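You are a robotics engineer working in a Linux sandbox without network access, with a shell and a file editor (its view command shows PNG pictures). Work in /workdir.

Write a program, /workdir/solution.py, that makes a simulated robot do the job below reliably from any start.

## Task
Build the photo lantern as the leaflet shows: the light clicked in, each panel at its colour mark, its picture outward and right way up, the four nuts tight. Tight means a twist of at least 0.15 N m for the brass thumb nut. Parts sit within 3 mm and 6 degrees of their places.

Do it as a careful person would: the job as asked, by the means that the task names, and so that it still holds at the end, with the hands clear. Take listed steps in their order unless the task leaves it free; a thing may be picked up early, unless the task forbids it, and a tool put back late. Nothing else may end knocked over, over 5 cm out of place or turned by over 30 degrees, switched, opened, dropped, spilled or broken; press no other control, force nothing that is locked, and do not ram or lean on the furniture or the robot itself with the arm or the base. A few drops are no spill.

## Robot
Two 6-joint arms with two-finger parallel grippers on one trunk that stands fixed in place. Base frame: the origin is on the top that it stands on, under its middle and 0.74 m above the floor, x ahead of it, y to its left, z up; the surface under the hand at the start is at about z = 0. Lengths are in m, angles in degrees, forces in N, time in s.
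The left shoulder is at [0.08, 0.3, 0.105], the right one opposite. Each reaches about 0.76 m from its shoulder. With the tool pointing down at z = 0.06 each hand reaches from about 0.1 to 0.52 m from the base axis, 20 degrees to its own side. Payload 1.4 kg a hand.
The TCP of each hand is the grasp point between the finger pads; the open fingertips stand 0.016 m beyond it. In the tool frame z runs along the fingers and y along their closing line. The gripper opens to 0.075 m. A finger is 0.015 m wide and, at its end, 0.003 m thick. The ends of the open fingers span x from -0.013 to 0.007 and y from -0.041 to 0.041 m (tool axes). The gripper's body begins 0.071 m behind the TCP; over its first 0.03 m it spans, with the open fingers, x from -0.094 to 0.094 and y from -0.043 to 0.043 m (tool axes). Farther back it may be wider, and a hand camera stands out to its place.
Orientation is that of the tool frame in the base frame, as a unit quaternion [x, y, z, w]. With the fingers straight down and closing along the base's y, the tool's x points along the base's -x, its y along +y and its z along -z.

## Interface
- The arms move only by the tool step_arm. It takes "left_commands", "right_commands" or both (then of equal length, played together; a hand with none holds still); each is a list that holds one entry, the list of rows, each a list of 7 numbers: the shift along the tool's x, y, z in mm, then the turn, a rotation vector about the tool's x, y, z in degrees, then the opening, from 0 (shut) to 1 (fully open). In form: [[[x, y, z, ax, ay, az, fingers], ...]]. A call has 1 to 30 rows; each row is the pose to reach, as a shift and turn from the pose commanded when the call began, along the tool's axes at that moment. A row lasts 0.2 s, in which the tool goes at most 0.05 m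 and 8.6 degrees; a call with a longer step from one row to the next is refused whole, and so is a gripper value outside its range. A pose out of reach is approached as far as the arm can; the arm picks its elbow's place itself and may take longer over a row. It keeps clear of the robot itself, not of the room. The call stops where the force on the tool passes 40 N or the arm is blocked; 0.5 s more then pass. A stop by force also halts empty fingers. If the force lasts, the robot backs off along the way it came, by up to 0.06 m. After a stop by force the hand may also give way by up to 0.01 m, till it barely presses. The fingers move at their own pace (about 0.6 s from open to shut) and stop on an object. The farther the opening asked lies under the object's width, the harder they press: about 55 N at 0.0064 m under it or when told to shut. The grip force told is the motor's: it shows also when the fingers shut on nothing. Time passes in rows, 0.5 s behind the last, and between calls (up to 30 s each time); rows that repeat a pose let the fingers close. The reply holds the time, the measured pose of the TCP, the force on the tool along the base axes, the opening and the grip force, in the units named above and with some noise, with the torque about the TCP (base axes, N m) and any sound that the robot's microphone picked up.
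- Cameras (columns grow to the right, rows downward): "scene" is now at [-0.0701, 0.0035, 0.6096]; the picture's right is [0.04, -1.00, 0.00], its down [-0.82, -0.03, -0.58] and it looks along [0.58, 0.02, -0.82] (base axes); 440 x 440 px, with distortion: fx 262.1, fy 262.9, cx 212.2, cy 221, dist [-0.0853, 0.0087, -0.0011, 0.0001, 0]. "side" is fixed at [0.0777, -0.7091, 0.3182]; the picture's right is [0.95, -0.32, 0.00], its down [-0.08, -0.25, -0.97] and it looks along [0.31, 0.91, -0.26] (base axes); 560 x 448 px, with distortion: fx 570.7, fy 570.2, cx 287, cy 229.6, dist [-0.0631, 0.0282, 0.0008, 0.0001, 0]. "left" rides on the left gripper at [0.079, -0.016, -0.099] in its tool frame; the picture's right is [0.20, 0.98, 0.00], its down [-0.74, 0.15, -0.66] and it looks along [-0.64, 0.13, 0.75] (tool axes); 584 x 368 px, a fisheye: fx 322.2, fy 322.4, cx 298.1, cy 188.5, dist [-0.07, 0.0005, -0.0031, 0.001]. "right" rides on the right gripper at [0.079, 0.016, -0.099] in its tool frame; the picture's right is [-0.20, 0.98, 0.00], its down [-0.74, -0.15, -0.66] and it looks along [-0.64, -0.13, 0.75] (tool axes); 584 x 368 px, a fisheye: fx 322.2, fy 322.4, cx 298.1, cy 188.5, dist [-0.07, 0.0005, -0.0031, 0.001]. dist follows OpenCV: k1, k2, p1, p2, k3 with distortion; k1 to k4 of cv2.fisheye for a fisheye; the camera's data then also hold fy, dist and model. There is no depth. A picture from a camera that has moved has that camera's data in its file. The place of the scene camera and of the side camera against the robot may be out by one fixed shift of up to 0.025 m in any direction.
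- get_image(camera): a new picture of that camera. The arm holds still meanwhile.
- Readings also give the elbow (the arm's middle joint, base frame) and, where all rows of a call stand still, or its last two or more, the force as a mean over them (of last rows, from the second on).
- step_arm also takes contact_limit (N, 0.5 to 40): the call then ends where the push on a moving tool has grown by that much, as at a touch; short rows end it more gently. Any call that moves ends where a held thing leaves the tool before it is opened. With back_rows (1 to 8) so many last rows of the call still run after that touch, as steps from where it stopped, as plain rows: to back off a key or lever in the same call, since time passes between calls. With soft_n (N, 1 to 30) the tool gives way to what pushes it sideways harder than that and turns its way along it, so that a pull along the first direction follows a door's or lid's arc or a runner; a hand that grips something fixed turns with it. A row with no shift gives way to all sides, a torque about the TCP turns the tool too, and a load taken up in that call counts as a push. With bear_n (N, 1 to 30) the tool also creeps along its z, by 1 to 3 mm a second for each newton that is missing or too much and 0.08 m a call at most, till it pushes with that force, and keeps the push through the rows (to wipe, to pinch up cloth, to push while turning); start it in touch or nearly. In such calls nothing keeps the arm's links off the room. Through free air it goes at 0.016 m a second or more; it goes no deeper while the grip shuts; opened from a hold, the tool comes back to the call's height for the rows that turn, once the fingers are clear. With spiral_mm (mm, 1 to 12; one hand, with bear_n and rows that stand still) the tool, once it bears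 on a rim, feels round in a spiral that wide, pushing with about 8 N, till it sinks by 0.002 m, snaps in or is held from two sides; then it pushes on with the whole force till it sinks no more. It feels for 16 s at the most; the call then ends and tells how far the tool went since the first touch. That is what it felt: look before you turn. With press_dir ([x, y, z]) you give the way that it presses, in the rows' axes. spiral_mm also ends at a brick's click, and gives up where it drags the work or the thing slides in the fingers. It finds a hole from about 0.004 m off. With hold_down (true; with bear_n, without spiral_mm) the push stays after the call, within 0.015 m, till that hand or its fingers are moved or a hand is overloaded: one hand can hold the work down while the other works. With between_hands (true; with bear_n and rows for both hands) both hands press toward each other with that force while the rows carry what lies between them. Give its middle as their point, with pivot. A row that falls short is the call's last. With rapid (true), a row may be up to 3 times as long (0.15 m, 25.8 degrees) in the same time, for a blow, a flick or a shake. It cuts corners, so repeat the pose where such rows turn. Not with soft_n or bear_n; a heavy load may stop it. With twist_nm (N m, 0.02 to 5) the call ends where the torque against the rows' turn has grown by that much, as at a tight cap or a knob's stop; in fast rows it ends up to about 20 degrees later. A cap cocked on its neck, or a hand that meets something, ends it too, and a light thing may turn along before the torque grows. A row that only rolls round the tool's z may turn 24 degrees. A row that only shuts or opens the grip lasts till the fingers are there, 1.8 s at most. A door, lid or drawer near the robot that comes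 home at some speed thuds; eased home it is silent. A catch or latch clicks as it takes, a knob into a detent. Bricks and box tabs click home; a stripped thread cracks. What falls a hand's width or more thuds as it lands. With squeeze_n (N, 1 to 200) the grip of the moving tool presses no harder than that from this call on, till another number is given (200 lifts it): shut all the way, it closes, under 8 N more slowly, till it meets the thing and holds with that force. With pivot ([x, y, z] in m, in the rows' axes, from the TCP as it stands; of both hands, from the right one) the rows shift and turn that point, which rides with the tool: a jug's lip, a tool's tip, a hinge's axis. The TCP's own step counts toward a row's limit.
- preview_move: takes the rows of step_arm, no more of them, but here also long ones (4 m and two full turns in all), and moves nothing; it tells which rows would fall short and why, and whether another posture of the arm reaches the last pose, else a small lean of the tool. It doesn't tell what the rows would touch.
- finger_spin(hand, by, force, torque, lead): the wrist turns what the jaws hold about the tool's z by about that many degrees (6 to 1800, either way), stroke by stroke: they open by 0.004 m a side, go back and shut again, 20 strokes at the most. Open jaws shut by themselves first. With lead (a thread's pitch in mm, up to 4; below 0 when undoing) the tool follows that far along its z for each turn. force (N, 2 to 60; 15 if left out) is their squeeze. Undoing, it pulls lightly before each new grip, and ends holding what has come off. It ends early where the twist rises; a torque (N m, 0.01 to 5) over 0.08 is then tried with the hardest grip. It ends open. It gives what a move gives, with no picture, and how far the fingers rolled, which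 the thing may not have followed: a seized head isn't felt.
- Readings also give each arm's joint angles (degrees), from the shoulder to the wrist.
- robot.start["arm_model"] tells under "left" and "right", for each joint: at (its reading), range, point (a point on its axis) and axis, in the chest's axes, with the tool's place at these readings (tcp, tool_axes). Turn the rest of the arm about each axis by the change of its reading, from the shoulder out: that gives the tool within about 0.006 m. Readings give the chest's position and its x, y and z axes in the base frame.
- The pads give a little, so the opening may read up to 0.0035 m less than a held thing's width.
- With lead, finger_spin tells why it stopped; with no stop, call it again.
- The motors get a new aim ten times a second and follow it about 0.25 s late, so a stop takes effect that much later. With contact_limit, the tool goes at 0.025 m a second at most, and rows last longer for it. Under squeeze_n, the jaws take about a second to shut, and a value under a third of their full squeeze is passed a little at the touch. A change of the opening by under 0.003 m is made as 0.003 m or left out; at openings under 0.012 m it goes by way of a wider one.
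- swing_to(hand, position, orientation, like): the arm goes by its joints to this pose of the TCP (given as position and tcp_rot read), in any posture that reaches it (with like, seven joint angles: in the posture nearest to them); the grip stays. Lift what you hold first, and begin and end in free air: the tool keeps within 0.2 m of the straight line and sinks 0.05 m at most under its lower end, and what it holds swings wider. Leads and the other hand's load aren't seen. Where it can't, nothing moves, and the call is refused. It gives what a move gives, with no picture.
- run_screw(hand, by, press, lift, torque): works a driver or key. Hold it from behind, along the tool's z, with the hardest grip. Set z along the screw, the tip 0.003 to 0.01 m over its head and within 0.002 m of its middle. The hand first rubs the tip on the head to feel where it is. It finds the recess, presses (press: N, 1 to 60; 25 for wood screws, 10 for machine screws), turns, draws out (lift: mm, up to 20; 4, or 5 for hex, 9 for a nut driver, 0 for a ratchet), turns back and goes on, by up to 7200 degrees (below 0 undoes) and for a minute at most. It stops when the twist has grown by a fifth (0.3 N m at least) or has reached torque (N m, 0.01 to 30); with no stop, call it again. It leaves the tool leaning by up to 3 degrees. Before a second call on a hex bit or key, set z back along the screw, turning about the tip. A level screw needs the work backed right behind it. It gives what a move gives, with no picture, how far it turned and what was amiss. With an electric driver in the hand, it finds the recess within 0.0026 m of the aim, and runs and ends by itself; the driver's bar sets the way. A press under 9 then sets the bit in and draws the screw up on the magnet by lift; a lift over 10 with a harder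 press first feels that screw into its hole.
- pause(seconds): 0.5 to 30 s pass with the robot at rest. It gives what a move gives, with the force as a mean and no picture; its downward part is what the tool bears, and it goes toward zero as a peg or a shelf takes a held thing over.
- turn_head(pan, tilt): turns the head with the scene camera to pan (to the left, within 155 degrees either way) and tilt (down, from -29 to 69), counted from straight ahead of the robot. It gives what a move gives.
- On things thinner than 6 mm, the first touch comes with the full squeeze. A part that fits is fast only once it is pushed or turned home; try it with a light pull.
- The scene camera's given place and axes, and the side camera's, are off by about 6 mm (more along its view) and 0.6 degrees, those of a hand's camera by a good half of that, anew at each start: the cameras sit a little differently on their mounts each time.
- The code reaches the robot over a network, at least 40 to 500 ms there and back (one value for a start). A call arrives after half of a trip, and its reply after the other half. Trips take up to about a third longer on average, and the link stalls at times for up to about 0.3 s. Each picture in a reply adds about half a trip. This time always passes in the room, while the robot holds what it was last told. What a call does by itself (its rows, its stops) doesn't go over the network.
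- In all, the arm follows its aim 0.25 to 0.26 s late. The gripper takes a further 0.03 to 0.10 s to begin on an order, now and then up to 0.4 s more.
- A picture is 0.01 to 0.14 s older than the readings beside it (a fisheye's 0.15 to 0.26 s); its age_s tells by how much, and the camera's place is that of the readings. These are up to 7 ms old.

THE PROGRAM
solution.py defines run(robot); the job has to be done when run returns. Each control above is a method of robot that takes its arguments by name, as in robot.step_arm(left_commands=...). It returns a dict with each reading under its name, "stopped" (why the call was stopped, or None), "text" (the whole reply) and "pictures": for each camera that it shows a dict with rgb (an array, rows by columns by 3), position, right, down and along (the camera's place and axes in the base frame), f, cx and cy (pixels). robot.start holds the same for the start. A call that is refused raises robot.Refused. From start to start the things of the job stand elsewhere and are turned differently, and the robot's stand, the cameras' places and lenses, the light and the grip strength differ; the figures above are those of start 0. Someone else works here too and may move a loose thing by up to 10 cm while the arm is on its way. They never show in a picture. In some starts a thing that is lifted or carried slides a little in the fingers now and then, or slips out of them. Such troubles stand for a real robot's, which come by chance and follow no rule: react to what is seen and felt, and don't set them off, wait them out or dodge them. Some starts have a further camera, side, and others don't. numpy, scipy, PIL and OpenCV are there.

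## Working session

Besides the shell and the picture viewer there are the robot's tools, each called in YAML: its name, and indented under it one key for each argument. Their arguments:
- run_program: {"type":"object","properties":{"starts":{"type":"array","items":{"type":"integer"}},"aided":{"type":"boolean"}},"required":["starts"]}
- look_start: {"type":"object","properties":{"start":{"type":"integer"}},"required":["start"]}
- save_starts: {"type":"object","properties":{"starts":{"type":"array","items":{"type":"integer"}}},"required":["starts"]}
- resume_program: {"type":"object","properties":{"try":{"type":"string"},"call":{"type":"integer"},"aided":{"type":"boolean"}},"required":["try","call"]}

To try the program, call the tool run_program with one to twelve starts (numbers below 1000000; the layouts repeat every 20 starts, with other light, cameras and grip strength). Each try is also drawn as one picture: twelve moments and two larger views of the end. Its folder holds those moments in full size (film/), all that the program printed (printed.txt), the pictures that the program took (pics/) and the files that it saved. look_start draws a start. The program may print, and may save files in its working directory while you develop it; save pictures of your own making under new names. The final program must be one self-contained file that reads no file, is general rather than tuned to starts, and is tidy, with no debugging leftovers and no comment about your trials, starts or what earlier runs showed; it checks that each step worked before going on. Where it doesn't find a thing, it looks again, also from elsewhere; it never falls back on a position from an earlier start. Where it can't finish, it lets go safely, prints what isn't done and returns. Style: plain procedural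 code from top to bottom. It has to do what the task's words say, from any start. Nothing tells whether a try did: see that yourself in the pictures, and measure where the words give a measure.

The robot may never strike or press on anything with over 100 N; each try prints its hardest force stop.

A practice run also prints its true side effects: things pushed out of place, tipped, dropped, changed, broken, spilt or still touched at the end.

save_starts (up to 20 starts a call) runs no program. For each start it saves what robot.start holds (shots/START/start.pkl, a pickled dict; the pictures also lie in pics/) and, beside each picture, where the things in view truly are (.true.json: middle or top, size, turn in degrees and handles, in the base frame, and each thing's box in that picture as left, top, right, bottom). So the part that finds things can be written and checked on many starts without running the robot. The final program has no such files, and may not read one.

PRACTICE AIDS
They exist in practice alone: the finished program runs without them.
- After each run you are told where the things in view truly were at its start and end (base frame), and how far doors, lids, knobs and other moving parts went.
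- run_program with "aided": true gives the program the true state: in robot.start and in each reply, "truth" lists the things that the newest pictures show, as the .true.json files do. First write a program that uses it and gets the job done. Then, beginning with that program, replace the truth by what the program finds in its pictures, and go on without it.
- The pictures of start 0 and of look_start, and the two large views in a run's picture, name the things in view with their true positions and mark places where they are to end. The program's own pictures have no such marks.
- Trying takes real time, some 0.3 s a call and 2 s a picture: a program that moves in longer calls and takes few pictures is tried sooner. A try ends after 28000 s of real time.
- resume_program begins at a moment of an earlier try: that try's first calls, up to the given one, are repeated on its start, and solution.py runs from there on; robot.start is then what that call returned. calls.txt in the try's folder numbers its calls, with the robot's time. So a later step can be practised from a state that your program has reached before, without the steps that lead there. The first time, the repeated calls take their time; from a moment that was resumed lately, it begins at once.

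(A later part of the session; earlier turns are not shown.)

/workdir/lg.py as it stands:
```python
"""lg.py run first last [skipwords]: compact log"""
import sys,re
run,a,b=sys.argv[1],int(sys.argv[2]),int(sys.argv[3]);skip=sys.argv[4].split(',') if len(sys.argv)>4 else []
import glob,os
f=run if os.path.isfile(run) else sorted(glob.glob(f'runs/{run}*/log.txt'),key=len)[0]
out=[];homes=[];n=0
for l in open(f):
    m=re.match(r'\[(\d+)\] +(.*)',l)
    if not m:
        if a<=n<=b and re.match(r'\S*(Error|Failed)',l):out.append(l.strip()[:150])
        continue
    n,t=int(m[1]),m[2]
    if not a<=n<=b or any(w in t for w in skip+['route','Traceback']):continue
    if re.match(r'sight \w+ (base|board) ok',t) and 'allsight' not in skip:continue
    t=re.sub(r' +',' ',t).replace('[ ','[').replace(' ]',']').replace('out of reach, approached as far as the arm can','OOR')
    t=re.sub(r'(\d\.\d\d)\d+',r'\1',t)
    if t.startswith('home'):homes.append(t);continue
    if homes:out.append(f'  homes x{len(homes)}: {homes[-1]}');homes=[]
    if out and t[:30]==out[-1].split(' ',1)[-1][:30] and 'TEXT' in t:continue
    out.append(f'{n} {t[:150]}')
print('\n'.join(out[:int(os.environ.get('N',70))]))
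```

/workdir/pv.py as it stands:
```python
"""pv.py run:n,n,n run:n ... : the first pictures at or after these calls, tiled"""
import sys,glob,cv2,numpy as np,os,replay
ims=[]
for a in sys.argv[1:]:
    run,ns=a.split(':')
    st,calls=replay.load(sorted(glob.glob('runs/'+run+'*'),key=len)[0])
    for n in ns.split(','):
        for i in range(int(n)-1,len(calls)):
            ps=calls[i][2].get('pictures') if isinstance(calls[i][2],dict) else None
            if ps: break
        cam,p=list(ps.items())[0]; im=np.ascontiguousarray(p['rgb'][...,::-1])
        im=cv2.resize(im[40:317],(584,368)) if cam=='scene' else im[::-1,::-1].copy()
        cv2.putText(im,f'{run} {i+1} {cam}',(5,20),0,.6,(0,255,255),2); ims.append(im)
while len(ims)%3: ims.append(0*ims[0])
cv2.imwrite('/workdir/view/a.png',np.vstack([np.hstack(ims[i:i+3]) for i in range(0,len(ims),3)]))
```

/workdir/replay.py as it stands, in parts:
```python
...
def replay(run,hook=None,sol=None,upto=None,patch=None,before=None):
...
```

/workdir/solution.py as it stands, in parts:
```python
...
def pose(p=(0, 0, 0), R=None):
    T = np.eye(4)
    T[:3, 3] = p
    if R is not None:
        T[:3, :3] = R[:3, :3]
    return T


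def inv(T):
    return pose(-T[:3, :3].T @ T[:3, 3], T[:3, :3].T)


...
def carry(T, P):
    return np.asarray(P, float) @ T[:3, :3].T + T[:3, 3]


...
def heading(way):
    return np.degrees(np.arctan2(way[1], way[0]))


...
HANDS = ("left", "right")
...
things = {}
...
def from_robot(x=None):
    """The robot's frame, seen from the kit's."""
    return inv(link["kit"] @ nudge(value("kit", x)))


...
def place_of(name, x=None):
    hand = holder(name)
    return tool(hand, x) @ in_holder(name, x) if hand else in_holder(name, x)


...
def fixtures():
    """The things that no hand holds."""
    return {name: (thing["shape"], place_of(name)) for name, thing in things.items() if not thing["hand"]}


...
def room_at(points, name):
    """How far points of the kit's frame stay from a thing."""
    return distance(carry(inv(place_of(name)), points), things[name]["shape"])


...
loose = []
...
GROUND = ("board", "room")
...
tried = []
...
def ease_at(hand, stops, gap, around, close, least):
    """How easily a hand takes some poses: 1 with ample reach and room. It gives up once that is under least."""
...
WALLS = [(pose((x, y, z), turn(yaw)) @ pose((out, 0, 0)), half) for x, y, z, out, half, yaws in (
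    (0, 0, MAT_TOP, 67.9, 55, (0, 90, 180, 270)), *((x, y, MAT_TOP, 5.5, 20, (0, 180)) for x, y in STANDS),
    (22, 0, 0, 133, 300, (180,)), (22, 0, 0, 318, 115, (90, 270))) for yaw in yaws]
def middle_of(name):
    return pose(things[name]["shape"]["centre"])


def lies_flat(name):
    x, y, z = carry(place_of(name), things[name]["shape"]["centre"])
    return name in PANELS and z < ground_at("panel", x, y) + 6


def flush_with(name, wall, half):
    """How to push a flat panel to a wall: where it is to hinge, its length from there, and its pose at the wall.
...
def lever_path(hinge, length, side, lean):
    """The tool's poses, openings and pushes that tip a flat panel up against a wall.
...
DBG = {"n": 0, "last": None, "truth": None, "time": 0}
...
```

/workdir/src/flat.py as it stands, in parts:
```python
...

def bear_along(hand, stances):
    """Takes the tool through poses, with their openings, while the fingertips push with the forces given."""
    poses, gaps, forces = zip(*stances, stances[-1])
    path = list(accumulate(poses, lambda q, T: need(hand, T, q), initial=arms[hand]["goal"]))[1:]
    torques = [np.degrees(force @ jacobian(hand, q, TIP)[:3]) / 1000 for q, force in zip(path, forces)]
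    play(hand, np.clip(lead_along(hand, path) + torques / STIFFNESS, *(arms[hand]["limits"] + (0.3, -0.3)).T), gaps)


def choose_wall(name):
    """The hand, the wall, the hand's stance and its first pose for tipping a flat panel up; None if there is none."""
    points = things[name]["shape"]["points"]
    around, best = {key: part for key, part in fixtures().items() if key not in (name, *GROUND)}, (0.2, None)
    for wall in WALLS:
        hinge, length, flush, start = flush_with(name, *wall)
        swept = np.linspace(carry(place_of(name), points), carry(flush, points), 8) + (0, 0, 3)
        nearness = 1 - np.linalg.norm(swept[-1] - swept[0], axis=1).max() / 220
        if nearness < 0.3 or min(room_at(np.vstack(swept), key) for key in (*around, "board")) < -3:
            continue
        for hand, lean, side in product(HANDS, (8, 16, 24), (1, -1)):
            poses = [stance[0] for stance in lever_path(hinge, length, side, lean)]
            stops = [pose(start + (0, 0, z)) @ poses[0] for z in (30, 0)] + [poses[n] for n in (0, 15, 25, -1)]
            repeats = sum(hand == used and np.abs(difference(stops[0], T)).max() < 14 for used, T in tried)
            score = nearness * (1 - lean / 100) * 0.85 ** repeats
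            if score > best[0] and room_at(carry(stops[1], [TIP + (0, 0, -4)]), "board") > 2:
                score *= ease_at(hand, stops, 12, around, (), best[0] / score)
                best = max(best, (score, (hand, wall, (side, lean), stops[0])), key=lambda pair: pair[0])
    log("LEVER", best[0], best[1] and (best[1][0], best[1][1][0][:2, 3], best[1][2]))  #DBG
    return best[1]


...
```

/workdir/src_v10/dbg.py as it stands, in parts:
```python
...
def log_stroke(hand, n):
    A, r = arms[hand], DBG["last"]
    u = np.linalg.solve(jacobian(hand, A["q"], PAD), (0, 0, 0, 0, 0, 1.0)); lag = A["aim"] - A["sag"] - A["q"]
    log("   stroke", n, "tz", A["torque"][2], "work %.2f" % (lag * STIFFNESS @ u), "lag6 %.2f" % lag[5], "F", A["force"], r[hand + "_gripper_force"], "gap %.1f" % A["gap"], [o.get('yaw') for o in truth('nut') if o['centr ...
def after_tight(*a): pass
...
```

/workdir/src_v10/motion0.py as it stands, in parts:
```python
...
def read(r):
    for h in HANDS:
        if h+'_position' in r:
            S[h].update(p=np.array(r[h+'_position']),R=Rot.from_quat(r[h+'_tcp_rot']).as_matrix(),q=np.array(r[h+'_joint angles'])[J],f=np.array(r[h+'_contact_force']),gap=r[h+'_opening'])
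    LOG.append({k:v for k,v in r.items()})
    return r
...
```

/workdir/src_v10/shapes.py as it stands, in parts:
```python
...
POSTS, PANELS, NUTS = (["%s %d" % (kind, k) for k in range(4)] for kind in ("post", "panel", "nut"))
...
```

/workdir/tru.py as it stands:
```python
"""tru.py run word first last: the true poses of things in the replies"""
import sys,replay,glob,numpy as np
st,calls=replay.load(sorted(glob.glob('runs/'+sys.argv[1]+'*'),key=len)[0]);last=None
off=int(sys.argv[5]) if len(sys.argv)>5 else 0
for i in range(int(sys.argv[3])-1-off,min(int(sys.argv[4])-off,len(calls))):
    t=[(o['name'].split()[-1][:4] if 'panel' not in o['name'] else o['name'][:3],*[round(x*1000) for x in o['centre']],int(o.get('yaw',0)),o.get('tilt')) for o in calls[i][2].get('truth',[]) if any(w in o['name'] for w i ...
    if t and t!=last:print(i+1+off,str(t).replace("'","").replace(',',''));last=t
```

```bash
cd /workdir && sleep 200; cat /tmp/a.txt /tmp/b.txt; ls -la dumps/ru_*; sed -n 1,200p src/shapes.py | grep -n -E "def |^[A-Z_]+ ?(,|=)" | head -60
```

```text
The lantern is built.
036_start100 [244, 305, 308, 311, 314, 378, 501, 647, 650, 653, 656, 659]
The lantern is built.
036_start101 [253, 256, 259, 262, 265, 335, 339, 343, 459, 581, 604, 628, 652, 676]
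-rw-r--r-- 1 agent agent 6902563 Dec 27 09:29 dumps/ru_036_start100.pkl
-rw-r--r-- 1 agent agent 8052666 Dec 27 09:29 dumps/ru_036_start101.pkl
-rw-r--r-- 1 agent agent 2301517 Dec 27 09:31 dumps/ru_036_start102.pkl
-rw-r--r-- 1 agent agent 5176234 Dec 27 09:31 dumps/ru_036_start104.pkl
4:SIDES = {"green": 0, "blue": 90, "red": 180, "yellow": 270}
5:RODS = rect(0, 0, 45, 45)
6:PINS = rect(93, 185, 31, 35)
7:STANDS = rect(60.5, -206, 33, 54)
8:MAT_TOP, FLOOR, BASE_TOP, RING_TOP, ROD_TOP = 10.0, 22.0, 25.3, 29.25, 126.0
9:LIGHT_SEAT, POST_TOP, ROOF_TOP = 26.5, 113.0, 118.0
10:POSTS, PANELS, NUTS = (["%s %d" % (kind, k) for k in range(4)] for kind in ("post", "panel", "nut"))
11:POST_HEIGHT, PANEL_HEIGHT, NUT_HEIGHT, NUT_WIDTH, ROOF_PLATE = 91.0, 87.7, 17.0, 22.9, 5.0
13:FINGER_PROFILE = np.array([(14.7, -5.5, -0.15, 2.8), (0.5, -18.7, 0, 5.3), (-12.5, -30.4, 0.75, 7.65),
15:FINGER_FRONT = 5.5
18:def board_shape():
32:def room_shape():
40:def robot_shape():
48:def base_shape(roofed=False):
69:def light_shape():
81:def post_shape():
104:def panel_shape():
111:def roof_shape():
125:def nut_shape():
139:KINDS = {
152:def kind_of(name):
156:def open_fingers_shape(gap):
171:def finger_shape(side):
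181:def wrist_shape():
188:def camera_shape(y):
195:def joint_shape():
```

```bash
cd /workdir && sed -n 18,68p src/shapes.py; sed -n 104,111p src/shapes.py; sed -n 139,151p src/shapes.py; grep -n -A8 "^def ground_at" src/*.py; cat /tmp/a.txt /tmp/b.txt; cat > t97.py <<'E'
import sys,pickle,copy,time,numpy as np
g={}; exec(compile(open('/workdir/solution.py').read(),'solution.py','exec'),g); globals().update(g)
DBG['logfile']='/tmp/l97.txt'
def load(run,n):
    s=pickle.load(open('/workdir/dumps/ru_%s.pkl'%run,'rb'))[n]
    for d,k in((arms,'arms'),(belief,'belief'),(things,'things'),(link,'link')): d.clear(); d.update(s[k])
    loose[:]=s['loose']; tried.clear(); return s['name'],s
CASES=[('036_start100',305),('036_start100',647),('036_start100',656),('036_start101',253),('036_start101',335),('036_start101',604),('036_start102',779),('036_start102',868),('036_start104',230),('036_start104',665)]
if __name__=='__main__':
  for run,n in CASES:
    try: name,s=load(run,n)
    except KeyError: print('no',run,n); continue
    T=place_of(name)@middle_of(name); print('==',run,n,name,T[:3,3].round(1),'yaw',round(heading(T[:3,1])%90),'normal',T[:3,0].round(2),lies_flat(name),'base in robot',inv(from_robot())[:2,3].round())
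    print('   ',{k:place_of(k)[:2,3].round().tolist() for k in things if k in ('roof','light',*NUTS)})
    points=things[name]['shape']['points']; around={key: part for key, part in fixtures().items() if key not in (name, *GROUND)}
    for wall in WALLS:
        hinge,length,flush,start=flush_with(name,*wall)
        swept=np.linspace(carry(place_of(name),points),carry(flush,points),8)+(0,0,3)
        nearness=1-np.linalg.norm(swept[-1]-swept[0],axis=1).max()/220
        if nearness<.2: continue
        rooms={key:round(room_at(np.vstack(swept),key),1) for key in (*around,'board')}
        best=0
        for hand,lean,side in product(HANDS,(8,16,24),(1,-1)):
            poses=[st[0] for st in lever_path(hinge,length,side,lean)]
            stops=[pose(start+(0,0,z))@poses[0] for z in (30,0)]+[poses[n] for n in (0,15,25,-1)]
            best=max(best,ease_at(hand,stops,12,around,(),best))
        print('   wall',wall[0][:2,3].round(),round(heading(wall[0][:3,0])),'near %.2f'%nearness,{k:float(v) for k,v in rooms.items() if v<-3},'ease %.2f'%best)
E
OMP_NUM_THREADS=1 python3 t97.py
```

```text
def board_shape():
    shape = new_shape()
    add_outline(shape, rect(22.2, 0, 132.7, 317.5), MAT_TOP, DARK, 15)
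    add_outline(shape, rect(0, 0, 67.9, 67.9), 17.9, DARK, 7, FAR)
    add_outline(shape, rect(0, 0, 67.9, 67.9), MAT_TOP, DARK, 7, NEAR)
    add_block(shape, rect(0, 0, 67.9, 67.9), MAT_TOP, 17.9)
    add_block(shape, rect(22, 0, 135, 320), 0, MAT_TOP - 0.3)
    for x, y in STANDS:
        add_block(shape, rect(x, y, 8, 30), MAT_TOP, 24)
    for x, y in PINS:
        add_block(shape, rect(x, y, 2, 2), MAT_TOP, 28)
    return shape


def room_shape():
    """The table, and the space that the leaflet takes behind the board."""
    shape = new_shape()
    add_block(shape, rect(0, 0, 900, 900), -30, -0.5)
    add_solid(shape, [(x, y, z) for x, z in ((174, 0), (310, 300), (480, 0)) for y in (-300, 300)])
    return shape


def robot_shape():
    """In the robot's frame: the space round its feet and its mast that it keeps its hands out of."""
    shape = new_shape()
    for y, radius, height in ((300, 80, 140), (-300, 80, 140), (0, 48, 600)):
        add_block(shape, ring(60 * abs(y) / 300, y, radius, 12), 0, height)
    return shape


def base_shape(roofed=False):
    """Under the roof little is seen of it but the ends of its rods, which then get more edges."""
    shape = new_shape()
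    for colour, yaw in SIDES.items():
        add_outline(shape, rect(55.4, 0, 5.45, 23.9) @ turn(yaw)[:2, :2].T, 26.3, TINTS[colour])
    add_outline(shape, rect(0, 0, 59.55, 59.55), BASE_TOP, WARM, 7, FAR)
    add_block(shape, rect(0, 0, 59.55, 59.55), MAT_TOP, BASE_TOP - 0.5)
    add_circle(shape, 0, 0, RING_TOP, 26.15, COOL, 24, FAR)
    add_circle(shape, 0, 0, BASE_TOP, 26.15, COOL, 24, NEAR)
    add_circle(shape, 0, 0, RING_TOP, 22.2, WARM, 24, NEAR)
    add_circle(shape, 0, 0, BASE_TOP, 22.2, WARM, 24, FAR)
    for x, y in RODS:
        add_barrel(shape, x, y, BASE_TOP, 112, 2, thin=True)
        add_barrel(shape, x, y, 112, ROD_TOP - 1, 2, thin=True)
        if roofed:
            add_circle(shape, x, y, ROD_TOP, 1.5, ANY, 8, FAR)
            add_circle(shape, x, y, ROOF_TOP, 2.1, ANY, 10, NEAR)
            shape["barrels"] += [(x, y, z, z + 3, 2.1, ANY, False) for z in np.arange(117.5, 123.1, 0.8)]
    return shape


def panel_shape():
    """Its picture faces along x."""
    shape = new_shape()
    add_box(shape, rect(0, 0, 1.45, 38.4), 0, PANEL_HEIGHT, ANY, 5)
    return shape


def roof_shape():
KINDS = {
    "light": dict(shape=light_shape(), grip=15.5, width=44.0, flat=False, spare=14.0, rise=35.0,
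                  doubt=(3, 3, 0.2, 0.2, 0.2, 0.1), seat=(0.5, 0.5, 1, 1.5, 1.5, 0.1)),
    "post": dict(shape=post_shape(), grip=45.5, width=20.0, flat=True, spare=14.0, rise=45.0,
                 doubt=(1, 1, 0.2, 0.3, 0.3, 2), seat=(0.6, 0.6, 0.5, 0.4, 0.4, 2)),
    "panel": dict(shape=panel_shape(), grip=70.0, width=3.0, flat=True, spare=14.0, rise=32.0,
                  doubt=(1, 1.5, 0.2, 0.2, 1.5, 1), seat=(0.5, 0.6, 1, 0.2, 0.3, 0.5)),
    "roof": dict(shape=roof_shape(), grip=29.0, width=20.0, flat=False, spare=14.0, rise=35.0,
                 doubt=(2, 2, 1, 1, 1, 2), seat=(0.8, 0.8, 1, 0.5, 0.5, 0.8)),
    "nut": dict(shape=nut_shape(), grip=12.0, width=NUT_WIDTH, flat=False, spare=10.0, rise=30.0,
                doubt=(2, 2, 0.3, 0.3, 0.3, 1), seat=(0.5, 0.5, 1.5, 0.7, 0.7, 0.1))}


src/seek.py:57:def ground_at(kind, x, y, margin=0.0):
src/seek.py-58-    """The height of what a kind of part would lie on: the table, the mat, the base or the roof."""
src/seek.py-59-    middle = {"roof": MAT_TOP, "nut": MAT_TOP if "roof" in loose else ROOF_TOP}.get(kind, BASE_TOP)
src/seek.py-60-    on_mat = (abs(x - 22.2) < 135 + margin) & (abs(y) < 320 + margin)
src/seek.py-61-    return np.where(np.maximum(abs(x), abs(y)) < 60 + margin, middle, MAT_TOP * on_mat)[()]
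src/seek.py-62-
src/seek.py-63-
src/seek.py-64-def ways_to_lie(kind, x, y, yaw):
src/seek.py-65-    """The poses in which a part seen at x, y can rest, the usual one first."""
The lantern is built.
036_start100 [244, 305, 308, 311, 314, 378, 501, 647, 650, 653, 656, 659]
The lantern is built.
036_start101 [253, 256, 259, 262, 265, 335, 339, 343, 459, 581, 604, 628, 652, 676]
The lantern is built.
036_start104 [230, 233, 236, 239, 242, 300, 448, 465, 621, 665, 669, 673, 677]
== 036_start100 305 panel 0 [ -60.6 -158.8   11.3] yaw 59 normal [-0.01  0.   -1.  ] True base in robot [330.  30.]
    {'roof': [-62.0, 178.0], 'light': [-75.0, -165.0], 'nut 0': [-44.0, -216.0], 'nut 1': [-66.0, -283.0], 'nut 2': [-135.0, -159.0], 'nut 3': [-135.0, -94.0]}
   wall [-68.   0.] 180 near 0.38 {'base': -4.9, 'light': -5.4, 'nut 3': -3.6} ease 1.00
   wall [ -0. -68.] -90 near 0.66 {'light': -4.8} ease 0.00
   wall [  88. -152.] 180 near 0.37 {'light': -3.5, 'board': -5.3} ease 0.00
   wall [  33. -152.] 0 near 0.27 {'light': -3.5, 'board': -5.1} ease 0.00
   wall [  22. -152.] 180 near 0.66 {'light': -3.6} ease 0.00
   wall [  22. -260.] 180 near 0.48 {'light': -5.3} ease 0.18
   wall [  88. -260.] 180 near 0.27 {'light': -3.4, 'board': -5.8} ease 0.00
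   wall [-111.    0.] 180 near 0.46 {'light': -3.2, 'nut 2': -3.4, 'board': -4.5} ease 0.00
== 036_start100 647 panel 3 [-30.8 126.7  17.1] yaw 41 normal [-0.1   0.11 -0.99] False base in robot [330.  30.]
    {'roof': [-62.0, 178.0], 'light': [-75.0, -165.0], 'nut 0': [-44.0, -216.0], 'nut 1': [-66.0, -285.0], 'nut 2': [-135.0, -159.0], 'nut 3': [-133.0, -94.0]}
   wall [ 0. 68.] 90 near 0.75 {'board': -3.2} ease 0.00
   wall [-68.   0.] 180 near 0.38 {'board': -3.7} ease 0.00
   wall [-111.    0.] 180 near 0.28 {'roof': -4.1, 'board': -4.7} ease 0.00
== 036_start100 656 panel 3 [-26.8 130.6  15.8] yaw 41 normal [-0.11  0.09 -0.99] True base in robot [330.  30.]
    {'roof': [-62.0, 178.0], 'light': [-75.0, -165.0], 'nut 0': [-44.0, -216.0], 'nut 1': [-66.0, -285.0], 'nut 2': [-135.0, -159.0], 'nut 3': [-133.0, -94.0]}
   wall [ 0. 68.] 90 near 0.73 {'board': -4.0} ease 0.00
   wall [-68.   0.] 180 near 0.35 {'board': -4.0} ease 0.00
   wall [-111.    0.] 180 near 0.26 {'roof': -4.7, 'board': -4.8} ease 0.00
== 036_start101 253 panel 0 [-35.5 150.1  11.3] yaw 33 normal [-0.01 -0.01 -1.  ] True base in robot [279.  30.]
    {'roof': [-46.0, 276.0], 'light': [-41.0, 134.0], 'nut 0': [-73.0, -204.0], 'nut 1': [-50.0, -105.0], 'nut 2': [-65.0, -283.0], 'nut 3': [-153.0, -227.0]}
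   wall [ 0. 68.] 90 near 0.69 {'light': -3.1} ease 0.00
   wall [-68.   0.] 180 near 0.35 {'base': -5.3, 'light': -5.4, 'board': -3.4} ease 0.00
   wall [-111.    0.] 180 near 0.34 {'light': -3.1, 'board': -4.4} ease 0.00
== 036_start101 335 panel 2 [ 102.4 -119.7   23.5] yaw 87 normal [-0.04 -0.35 -0.94] False base in robot [279.  30.]
    {'roof': [-46.0, 276.0], 'light': [-41.0, 134.0], 'nut 0': [-73.0, -202.0], 'nut 1': [-50.0, -105.0], 'nut 2': [-65.0, -283.0], 'nut 3': [-153.0, -227.0]}
   wall [68.  0.] 0 near 0.73 {'board': -4.8} ease 0.00
   wall [ -0. -68.] -90 near 0.80 {'board': -4.8} ease 0.10
   wall [  99. -152.] 0 near 0.80 {'board': -4.8} ease 0.00
   wall [  88. -152.] 180 near 0.72 {'board': -4.8} ease 0.00
   wall [  33. -152.] 0 near 0.86 {'board': -6.0} ease 0.00
   wall [  22. -152.] 180 near 0.42 {'board': -4.8} ease 0.00
   wall [  33. -260.] 0 near 0.47 {'board': -5.9} ease 0.00
   wall [  22. -260.] 180 near 0.23 {'board': -6.8} ease 0.00
   wall [  99. -260.] 0 near 0.45 {'board': -5.4} ease 0.00
   wall [  88. -260.] 180 near 0.42 {'board': -5.9} ease 0.00
== 036_start101 604 panel 3 [ 157.2 -238.4   14.2] yaw 41 normal [-0.23 -0.03 -0.97] True base in robot [280.  30.]
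    {'roof': [-46.0, 276.0], 'light': [-41.0, 134.0], 'nut 0': [-65.0, -283.0], 'nut 1': [-50.0, -105.0], 'nut 2': [-73.0, -204.0], 'nut 3': [-153.0, -227.0]}
   wall [  99. -152.] 0 near 0.57 {'board': -3.6} ease 0.00
   wall [  88. -152.] 180 near 0.23 {'board': -6.5} ease 1.00
   wall [  33. -152.] 0 near 0.36 {'board': -6.7} ease 0.00
   wall [  33. -260.] 0 near 0.46 {'board': -5.7} ease 0.00
   wall [  99. -260.] 0 near 0.75 {'board': -3.6} ease 0.00
   wall [  88. -260.] 180 near 0.31 {'board': -5.9} ease 1.00
   wall [  22. -318.] -90 near 0.28 {} ease 1.00
no 036_start102 779
no 036_start102 868
== 036_start104 230 panel 0 [ -26.4 -137.4   18. ] yaw 67 normal [ 0.14 -0.06 -0.99] False base in robot [330. -21.]
    {'roof': [-40.0, 148.0], 'light': [-22.0, -133.0], 'nut 0': [-54.0, -267.0], 'nut 1': [-66.0, -178.0], 'nut 2': [-107.0, -101.0], 'nut 3': [-141.0, -199.0]}
   wall [-68.   0.] 180 near 0.39 {'base': -4.8, 'light': -7.4} ease 0.40
   wall [ -0. -68.] -90 near 0.76 {'light': -7.6, 'board': -3.6} ease 0.00
   wall [  88. -152.] 180 near 0.59 {'light': -7.5, 'board': -5.9} ease 0.00
   wall [  33. -152.] 0 near 0.44 {'light': -7.5, 'board': -5.9} ease 0.00
   wall [  22. -152.] 180 near 0.88 {'light': -7.5, 'board': -3.6} ease 0.50
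   wall [  33. -260.] 0 near 0.27 {'light': -7.5, 'board': -6.6} ease 0.00
   wall [  22. -260.] 180 near 0.48 {'light': -7.6, 'board': -3.6} ease 0.38
   wall [  88. -260.] 180 near 0.37 {'light': -7.5, 'board': -6.3} ease 0.00
   wall [-111.    0.] 180 near 0.33 {'light': -7.4, 'board': -3.4} ease 0.00
== 036_start104 665 panel 3 [ -59.2 -222.4   11.3] yaw 4 normal [-0.    0.01 -1.  ] True base in robot [330. -20.]
    {'roof': [-42.0, 148.0], 'light': [-24.0, -138.0], 'nut 0': [-84.0, -164.0], 'nut 1': [-42.0, -270.0], 'nut 2': [-109.0, -99.0], 'nut 3': [-141.0, -199.0]}
   wall [-68.   0.] 180 near 0.24 {'light': -6.0, 'board': -3.1} ease 1.00
   wall [ -0. -68.] -90 near 0.48 {'light': -6.0} ease 0.00
   wall [  88. -152.] 180 near 0.45 {'light': -6.3, 'board': -6.1} ease 0.85
   wall [  33. -152.] 0 near 0.36 {'light': -3.5, 'board': -6.2} ease 0.00
   wall [  22. -152.] 180 near 0.71 {'light': -6.3, 'nut 0': -3.2} ease 0.24
   wall [  33. -260.] 0 near 0.39 {'nut 1': -3.3, 'board': -5.3} ease 0.00
   wall [  22. -260.] 180 near 0.78 {'nut 1': -3.4} ease 1.00
   wall [  88. -260.] 180 near 0.49 {'nut 1': -3.4, 'board': -5.2} ease 1.00
   wall [-111.    0.] 180 near 0.57 {'board': -4.5} ease 0.00
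   wall [  22. -318.] -90 near 0.35 {'board': -4.7} ease 0.00
```

```bash
cd /workdir && sed -i "s/    loose\[:\]=s\['loose'\]; tried.clear()/    put_loose('light',pose((0,0,LIGHT_SEAT))); loose[:]=s['loose']; tried.clear()/" t97.py && cat /tmp/a.txt && OMP_NUM_THREADS=1 python3 t97.py | grep -v "near 0.[23].*board"
```

```text
The lantern is built.
036_start100 [244, 305, 308, 311, 314, 378, 501, 647, 650, 653, 656, 659]
== 036_start100 305 panel 0 [ -60.6 -158.8   11.3] yaw 59 normal [-0.01  0.   -1.  ] True base in robot [330.  30.]
    {'roof': [-62.0, 178.0], 'light': [0.0, 0.0], 'nut 0': [-44.0, -216.0], 'nut 1': [-66.0, -283.0], 'nut 2': [-135.0, -159.0], 'nut 3': [-135.0, -94.0]}
   wall [-68.   0.] 180 near 0.38 {'base': -4.9, 'nut 3': -3.6} ease 1.00
   wall [ -0. -68.] -90 near 0.66 {} ease 1.00
   wall [  22. -152.] 180 near 0.66 {} ease 1.00
   wall [  22. -260.] 180 near 0.48 {} ease 0.42
   wall [-111.    0.] 180 near 0.46 {'nut 2': -3.4, 'board': -4.5} ease 0.00
== 036_start100 647 panel 3 [-30.8 126.7  17.1] yaw 41 normal [-0.1   0.11 -0.99] False base in robot [330.  30.]
    {'roof': [-62.0, 178.0], 'light': [0.0, 0.0], 'nut 0': [-44.0, -216.0], 'nut 1': [-66.0, -285.0], 'nut 2': [-135.0, -159.0], 'nut 3': [-133.0, -94.0]}
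   wall [ 0. 68.] 90 near 0.75 {'board': -3.2} ease 0.00
== 036_start100 656 panel 3 [-26.8 130.6  15.8] yaw 41 normal [-0.11  0.09 -0.99] True base in robot [330.  30.]
    {'roof': [-62.0, 178.0], 'light': [0.0, 0.0], 'nut 0': [-44.0, -216.0], 'nut 1': [-66.0, -285.0], 'nut 2': [-135.0, -159.0], 'nut 3': [-133.0, -94.0]}
   wall [ 0. 68.] 90 near 0.73 {'board': -4.0} ease 0.00
== 036_start101 253 panel 0 [-35.5 150.1  11.3] yaw 33 normal [-0.01 -0.01 -1.  ] True base in robot [279.  30.]
    {'roof': [-46.0, 276.0], 'light': [0.0, 0.0], 'nut 0': [-73.0, -204.0], 'nut 1': [-50.0, -105.0], 'nut 2': [-65.0, -283.0], 'nut 3': [-153.0, -227.0]}
   wall [ 0. 68.] 90 near 0.69 {} ease 0.00
== 036_start101 335 panel 2 [ 102.4 -119.7   23.5] yaw 87 normal [-0.04 -0.35 -0.94] False base in robot [279.  30.]
    {'roof': [-46.0, 276.0], 'light': [0.0, 0.0], 'nut 0': [-73.0, -202.0], 'nut 1': [-50.0, -105.0], 'nut 2': [-65.0, -283.0], 'nut 3': [-153.0, -227.0]}
   wall [68.  0.] 0 near 0.73 {'board': -4.8} ease 0.00
   wall [ -0. -68.] -90 near 0.80 {'board': -4.8} ease 0.10
   wall [  99. -152.] 0 near 0.80 {'board': -4.8} ease 0.00
   wall [  88. -152.] 180 near 0.72 {'board': -4.8} ease 0.00
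   wall [  33. -152.] 0 near 0.86 {'board': -6.0} ease 0.00
   wall [  22. -152.] 180 near 0.42 {'board': -4.8} ease 0.00
   wall [  33. -260.] 0 near 0.47 {'board': -5.9} ease 0.00
   wall [  99. -260.] 0 near 0.45 {'board': -5.4} ease 0.00
   wall [  88. -260.] 180 near 0.42 {'board': -5.9} ease 0.00
== 036_start101 604 panel 3 [ 157.2 -238.4   14.2] yaw 41 normal [-0.23 -0.03 -0.97] True base in robot [280.  30.]
    {'roof': [-46.0, 276.0], 'light': [0.0, 0.0], 'nut 0': [-65.0, -283.0], 'nut 1': [-50.0, -105.0], 'nut 2': [-73.0, -204.0], 'nut 3': [-153.0, -227.0]}
   wall [  99. -152.] 0 near 0.57 {'board': -3.6} ease 0.00
   wall [  33. -260.] 0 near 0.46 {'board': -5.7} ease 0.00
   wall [  99. -260.] 0 near 0.75 {'board': -3.6} ease 0.00
   wall [  22. -318.] -90 near 0.28 {} ease 1.00
no 036_start102 779
no 036_start102 868
== 036_start104 230 panel 0 [ -26.4 -137.4   18. ] yaw 67 normal [ 0.14 -0.06 -0.99] False base in robot [330. -21.]
    {'roof': [-40.0, 148.0], 'light': [0.0, 0.0], 'nut 0': [-54.0, -267.0], 'nut 1': [-66.0, -178.0], 'nut 2': [-107.0, -101.0], 'nut 3': [-141.0, -199.0]}
   wall [-68.   0.] 180 near 0.39 {'base': -4.8} ease 0.40
   wall [ -0. -68.] -90 near 0.76 {'board': -3.6} ease 0.00
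   wall [  88. -152.] 180 near 0.59 {'board': -5.9} ease 0.00
   wall [  33. -152.] 0 near 0.44 {'board': -5.9} ease 0.00
   wall [  22. -152.] 180 near 0.88 {'board': -3.6} ease 0.50
   wall [  22. -260.] 180 near 0.48 {'board': -3.6} ease 0.38
== 036_start104 665 panel 3 [ -59.2 -222.4   11.3] yaw 4 normal [-0.    0.01 -1.  ] True base in robot [330. -20.]
    {'roof': [-42.0, 148.0], 'light': [0.0, 0.0], 'nut 0': [-84.0, -164.0], 'nut 1': [-42.0, -270.0], 'nut 2': [-109.0, -99.0], 'nut 3': [-141.0, -199.0]}
   wall [ -0. -68.] -90 near 0.48 {} ease 0.00
   wall [  88. -152.] 180 near 0.45 {'board': -6.1} ease 1.00
   wall [  22. -152.] 180 near 0.71 {'nut 0': -3.2} ease 0.24
   wall [  22. -260.] 180 near 0.78 {'nut 1': -3.4} ease 1.00
   wall [  88. -260.] 180 near 0.49 {'nut 1': -3.4, 'board': -5.2} ease 1.00
   wall [-111.    0.] 180 near 0.57 {'board': -4.5} ease 0.00
```

```bash
cd /workdir && N=60 python3 lg.py 036_start102 783 802 "retake,CHECKP,route,home,board,base" | cut -c1-200 | head -40; python3 tru.py 036_start102 yellow 783 804 | head -20; python3 pv.py 036_start102:793,800,802,817,824,826
```

```text
783 inspect panel 1 0 0.92 [0.92]
783 sight r panel 1 ok 0.92 48 z2=9.4 [1. -1.9 3.1 0. 0.1 0.9]
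783 sight r panel 1 ok 1.00 23 z2=1.0 [0.8 -1.6 3.9 -0.1 -0. 1.2]
783 LEVER 0.91 ('left', array([22., -152.]), (1, 8))
783 flat at [-21.95 -148.28 11.29] 0.31
785 TEXT ['stops so far: 1, the hardest at 40 N']
789 sight l panel 1 ok 0.98 41 z2=6.7 [2. 3.9 0.8 -0.2 -0.1 -1.3]
790 TEXT ['stops so far: 1, the hardest at 40 N']
792 pushed [-10.72 -0.48 0.] [-3.61 -0.13 0.5] [-5.8 1.8 -0.5]
794 sight l panel 1 ok 0.97 38 z2=1.3 [1.2 -1.8 -3.3 -0.5 0.2 -0.1]
794 seen [3.28 2.17 -1.01 0.08 -0.16 0.46]
795 TEXT ['stops so far: 1, the hardest at 40 N']
799 GAP 0.0
800 TEXT ['stops so far: 1, the hardest at 40 N']
801 LEVERED False
783 [(yel 308 -70 12 -90 90)]
```

View /workdir/view/a.png

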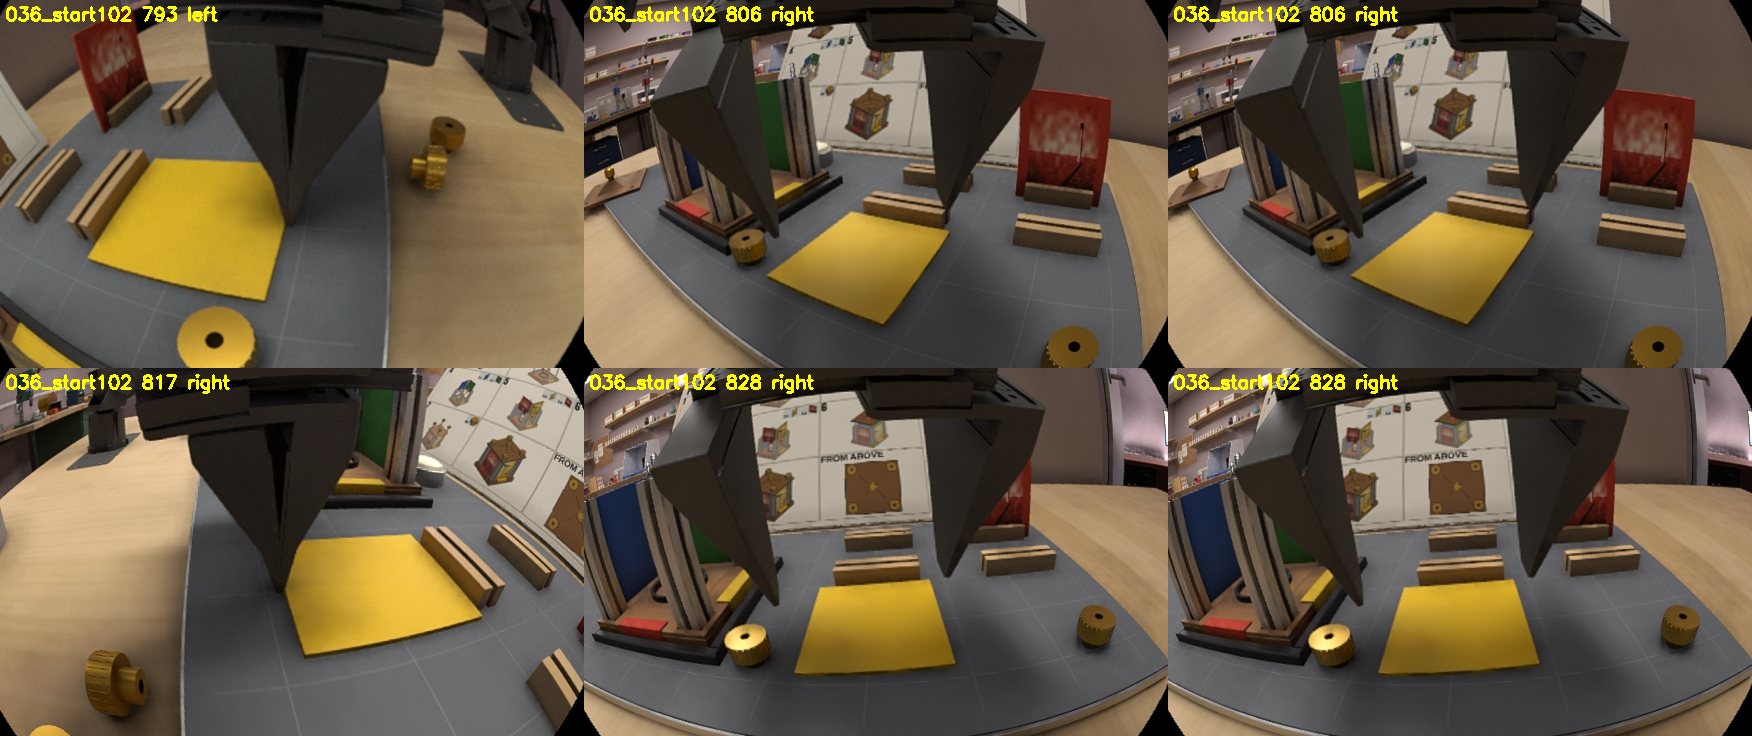

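```bash
cd /workdir && cat > t98.py <<'E'
import sys,copy
from replay import *
run=sys.argv[1]; rows=[]
def patch(g):
    old=g['bear_along']
    def ba(hand,st):
        old(hand,st); A=g['arms'][hand]
        d=g['carry'](g['tool'](hand),g['TIP'])-g['carry'](st[-1][0],g['TIP'])
        print(run,g['DBG']['n'],hand,len(st),'tip',g['carry'](g['tool'](hand),g['TIP']).round(1),'off',d.round(1),'rot',g['difference'](g['tool'](hand),st[-1][0])[3:].round(1),'F',np.round(A['force'],1),'gap %.1f'%A['gap'],flush=True)
    g['bear_along']=ba
replay('runs/'+run,patch=patch,upto=int(sys.argv[2]))
E
cat /tmp/a.txt; export OMP_NUM_THREADS=1; (timeout 560 python3 t98.py 036_start104 485 > /tmp/b.txt 2>&1 &); timeout 560 python3 t98.py 036_start102 848; cat /tmp/b.txt
```

```text
The lantern is built.
036_start100 [244, 305, 308, 311, 314, 378, 501, 647, 650, 653, 656, 659]
The lantern is built.
036_start102 [258, 522, 542, 702, 755, 783, 872, 876, 923]
036_start102 267 left 20 tip [ -20.1 -239.6   15.3] off [37.4  0.4  3.7] rot [-1.  -6.3  1.3] F [ 0.5 -1.2  0.3] gap 0.0
036_start102 313 left 17 tip [ -19.4 -239.6   14.2] off [38.1  0.4  2.7] rot [-1.  -6.3  1.3] F [ 0.9 -1.3  0.9] gap 0.0
036_start102 362 right 14 tip [ -56.6 -233.5   13.5] off [1.  6.5 0.8] rot [ 1.6 -0.5 -0.1] F [-6.9  0.1  2.6] gap 0.0
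036_start102 365 right 8 tip [ -52.8 -232.    41.9] off [-2.6  1.5 -2.8] rot [ 0.1  0.5 -0.1] F [-4.9  1.   0.7] gap 0.0
036_start102 366 right 8 tip [ -35.6 -237.3   68.9] off [-15.7  -3.8  -9.3] rot [-0.6  3.6  0.3] F [-4.6  0.9  5.2] gap 0.0
036_start102 367 right 7 tip [ -16.1 -240.9   62.6] off [-12.7  -7.4 -15.5] rot [-1.7  3.6  0.3] F [1.3 0.  0.8] gap 24.0
036_start102 368 right 10 tip [  -5.9 -235.1   68.9] off [-2.7 -1.6 -2.2] rot [-0.1  0.4 -0.1] F [0.2 0.7 0.2] gap 10.0
036_start102 764 left 15 tip [ -64.7 -167.5   13.1] off [ 3.8 -2.5  1.5] rot [-0.6 -1.2  0.2] F [-5.5 -0.2  0.4] gap 0.0
036_start102 767 left 8 tip [ -36.4 -168.3   47. ] off [20.9 -0.8 -1.2] rot [ 0.2 -4.5  1. ] F [ 1.7 -1.1 -0.7] gap 0.0
036_start102 768 left 8 tip [ -17.3 -163.3   71.1] off [  5.3   4.2 -15.4] rot [1.4 0.7 0.7] F [-1.1 -1.5  0.1] gap 0.0
036_start102 769 left 7 tip [  -7.7 -165.6   72.9] off [ -5.1   1.8 -14.8] rot [ 1.4  2.6 -0.2] F [ 0.  -0.2  0.8] gap 24.0
036_start102 770 left 10 tip [  -5.5 -166.1   78.2] off [-0.1  1.4 -1.6] rot [-0.3  0.   0.3] F [-0.1  1.7 -0.7] gap 10.3
036_start102 792 left 10 tip [ -64.9 -152.1   12.4] off [3.6 0.1 0.8] rot [ 0.3 -1.   0.2] F [-5.8  1.8 -0.5] gap 0.0
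036_start102 795 left 8 tip [ -35.3 -151.4   46.3] off [22.2  0.7 -1.9] rot [ 0.4 -4.2  1. ] F [ 0.3  0.  -0.2] gap 0.0
036_start102 796 left 8 tip [ -18.4 -147.8   73.5] off [  4.3   4.3 -13. ] rot [1.2 0.8 0.6] F [-0.4 -0.7 -1.3] gap 0.0
036_start102 797 left 7 tip [  -9.9 -148.9   73.5] off [ -7.2   3.1 -14.2] rot [ 1.2  2.4 -0.7] F [ 0.4 -0.8 -0.6] gap 24.0
036_start102 798 left 10 tip [  -5.9 -152.2   78.5] off [-0.4 -0.1 -1.3] rot [-0.2  0.   0. ] F [-1.1  0.4 -1. ] gap 10.0
036_start102 816 right 10 tip [ -66. -148.   13.] off [ 2.4 -2.1  0.7] rot [-0.  -0.6 -0.5] F [-7.3 -1.5  0.6] gap 0.0
036_start102 819 right 8 tip [ -41.9 -150.    51. ] off [16.7 -1.9  2.1] rot [-0.1 -3.9 -1.2] F [ 0.   0.7 -0.2] gap 0.0
036_start102 820 right 8 tip [ -25.1 -158.3   75.5] off [ -1.2 -10.3 -11.7] rot [-1.9  1.4 -0.7] F [ 0.4 -0.8 -0.6] gap 0.0
036_start102 821 right 7 tip [ -10.7 -155.5   76.6] off [ -6.8  -7.5 -11.8] rot [-1.9  2.7  0.2] F [0.3 0.6 0.6] gap 24.0
036_start102 822 right 10 tip [  -7.2 -149.4   79.4] off [-0.5 -1.4 -1. ] rot [ 0.3  0.2 -0.4] F [-0.5 -0.8 -0.1] gap 10.3
036_start102 838 left 10 tip [ -64.7 -154.6   12.5] off [ 3.8 -1.3  1. ] rot [-0.  -0.7  0.2] F [-6.5 -0.9  0.8] gap 0.0
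036_start102 841 left 8 tip [ -35.7 -156.4   48.4] off [21.5 -1.9  0.2] rot [ 0.1 -4.5  0.9] F [-0.4  1.4 -1.4] gap 0.0
036_start102 842 left 8 tip [ -17.1 -151.8   75.1] off [  5.5   2.8 -11.4] rot [1.1 0.4 0.6] F [ 0.9 -0.8  0.9] gap 0.0
036_start102 843 left 7 tip [  -7.  -153.4   73.8] off [ -4.5   1.2 -14. ] rot [ 1.5  2.5 -0.4] F [ 0.5 -0.4  0.4] gap 24.0
036_start102 844 left 10 tip [  -4.  -155.5   79.1] off [ 1.3 -0.9 -0.7] rot [0.1 0.1 0. ] F [-1.   1.8 -0.1] gap 10.0
036_start104 474 right 16 tip [ -57.1 -230.9   12.8] off [0.5 9.1 1.3] rot [ 2.6 -0.1  0.2] F [-7.1  2.2 -0.1] gap 0.0
036_start104 477 right 8 tip [ -53.3 -228.9   42.2] off [-2.6  2.  -1.4] rot [ 1.1  0.6 -0.2] F [-5.9  0.2  1.5] gap 0.0
036_start104 478 right 8 tip [ -20.5 -230.3   78.1] off [-0.1  0.6  1. ] rot [ 0.3 -0.3  0.2] F [-2.4  0.5  5.7] gap 0.0
036_start104 479 right 7 tip [ -15.  -231.2   63.6] off [-11.1  -0.3 -13.4] rot [-0.2  3.5  0.4] F [-0.4  0.3  0.6] gap 24.0
036_start104 480 right 10 tip [  -4.8 -231.7   69.3] off [-1.2 -0.8 -0.8] rot [ 0.   0.3 -0.4] F [-0.5 -0.2 -0.7] gap 9.9
```

```bash
cd /workdir && N=70 python3 lg.py 036_start101 578 650 "retake,CHECKP,route,home,board,base,LEVER,TEXT" | cut -c1-170 | head -50; python3 pv.py 036_start101:580,592,599,615,620,646
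```

```text
581 inspect panel 3 0 0.93 [0.95 0.95 0.95 0.94]
581 sight r panel 3 ok 0.94 62 z2=0.9 [-0.1 -0.7 3.6 -0.3 0.7 -0.2]
581 grip panel 3 0.59 right fingers [0.47 -0.28 -0.84] [-5.3 33.36 15.8]
585 sight r panel 3 ok 0.83 49 z2=4.3 [1. -1.9 -0.6 0.3 -0.5 0.]
585 sight r panel 3 ok 1.00 59 z2=5.5 [1.8 -2.5 0.6 0.5 -1. 0.3]
585 MOVED panel 3 [1.82 -2.55 0.58 0.47 -1.01 0.25]
585 sight r panel 3 ok 1.00 57 z2=1.5 [0.8 -0.7 1.1 0. -0.2 -0.1]
590 sight r panel 3 ok 0.84 46 z2=32.2 [1. -2.2 -1.7 0.5 0.2 0.7]
590 sight r panel 3 ok 0.95 52 z2=4.6 [1.4 -2.7 -2. 0.5 0.1 0.6]
590 arrived [9.91 -4.85 -15.93 0.82 -0.12 -1.57]
595 sight r panel 3 ok 0.93 51 z2=7.1 [0.8 -1.3 -0.2 0.2 0. 0.1]
595 sight r panel 3 ok 0.95 52 z2=1.8 [0.9 -1.4 -0.5 0.1 -0.1 0.2]
595 arrived [13.72 -3.16 -16.23 1.13 -1.39 -1.53]
600 sight r panel 3 BAD 0.44 25 z2=7.3 [0.7 -0.2 0.5 0.1 0.7 0.9]
600 sight r panel 3 ok 0.77 44 z2=3.6 [1.1 -0.4 -2.7 0.3 0.6 1.2]
600 MOVED panel 3 [1.07 -0.36 -2.69 0.35 0.6 1.25]
600 sight r panel 3 ok 0.79 45 z2=0.6 [0.3 -0.2 0.2 -0.1 -0.2 0.]
600 arrived [11.52 -3.74 -13.45 1.23 -0.95 -1.75]
601 FAILED the panel 3 wasn't gripped
601 watch right ['panel 3'] [-117.19 42.59 28. 223.31 0.]
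604 inspect panel 3 0 0.98 [0.98]
604 sight r panel 3 ok 0.98 51 z2=8.8 [-4. 6.7 4.6 0.1 0.6 -2.6]
604 grip panel 3 0.60 left fingers [0.3 -0.55 -0.78] [-5.3 34.7 17.85]
609 sight l panel 3 ok 0.60 36 z2=14.9 [0.5 -0.4 -6.1 -1.4 1.5 0.7]
609 sight l panel 3 ok 0.89 50 z2=17.2 [3.8 -4.2 -3.7 -0.9 -1. 1.6]
609 MOVED panel 3 [3.81 -4.18 -3.73 -0.91 -1.02 1.65]
609 sight l panel 3 ok 0.91 51 z2=3.2 [1.3 -1.3 0.9 -0.3 -0.4 -0.2]
613 sight l panel 3 ok 0.85 44 z2=5.0 [1.1 0.2 0.8 0. 0. 0.]
613 sight l panel 3 ok 0.94 49 z2=4.1 [1.6 -0.1 1.1 -0.1 0.1 -0.3]
613 arrived [-1.08 -2.78 -4.3 -0.08 0.09 -0.41]
617 sight l panel 3 ok 0.87 47 z2=1.0 [0.4 -0.6 0.5 -0.1 -0.1 -0.2]
617 sight l panel 3 ok 0.92 49 z2=1.8 [0.7 -0.9 0.7 -0.1 -0. -0.5]
617 arrived [-1.42 -0.88 -4.99 -0.21 0.29 -0.18]
621 sight l panel 3 ok 0.87 45 z2=19.7 [0.7 0.1 -1.9 0.1 -0.1 0.1]
621 sight l panel 3 ok 0.98 50 z2=2.3 [1.1 -0.2 -1.8 0.1 0.1 -0.2]
621 arrived [-1.3 -0.36 -5.29 0.36 0.29 -0.03]
622 FAILED the panel 3 wasn't gripped
624 watch right ['panel 3'] [-126.55 72.84 14. 223.31 0.]
628 inspect panel 3 0 0.93 [0.93]
628 sight r panel 3 ok 0.93 57 z2=3.5 [-1.9 4.5 4.7 -0.8 0.8 -0.1]
628 grip panel 3 0.47 right fingers [0.52 0.04 -0.85] [-5.3 31.28 14.5]
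632 sight r panel 3 ok 0.99 77 z2=3.8 [-1.2 -1. -0.7 0.5 0.1 -0.7]
637 sight r panel 3 BAD 0.21 11 z2=1.5 [0.4 0.3 -0.1 -0. 0. 0.1]
637 sight r panel 3 ok 0.84 43 z2=24.9 [0.3 -6.6 -1.2 1.7 -8.4 -8.2]
637 MOVED panel 3 [0.32 -6.63 -1.21 1.73 -8.37 -8.21]
637 sight r panel 3 ok 0.86 44 z2=3.7 [1.2 -0.5 1.4 0.1 -0.4 -0.3]
637 arrived [-0.21 -3.68 -14.98 -0.7 -11.32 -1.42]
642 sight r panel 3 ok 0.90 44 z2=6.3 [1.1 0.7 1.1 0.3 0. 0.1]
642 sight r panel 3 ok 0.88 43 z2=2.5 [1. 1. 0.9 0.6 0.1 -0.1]
642 arrived [-11.75 -1.26 -15.26 -1.02 4.35 0.45]
```

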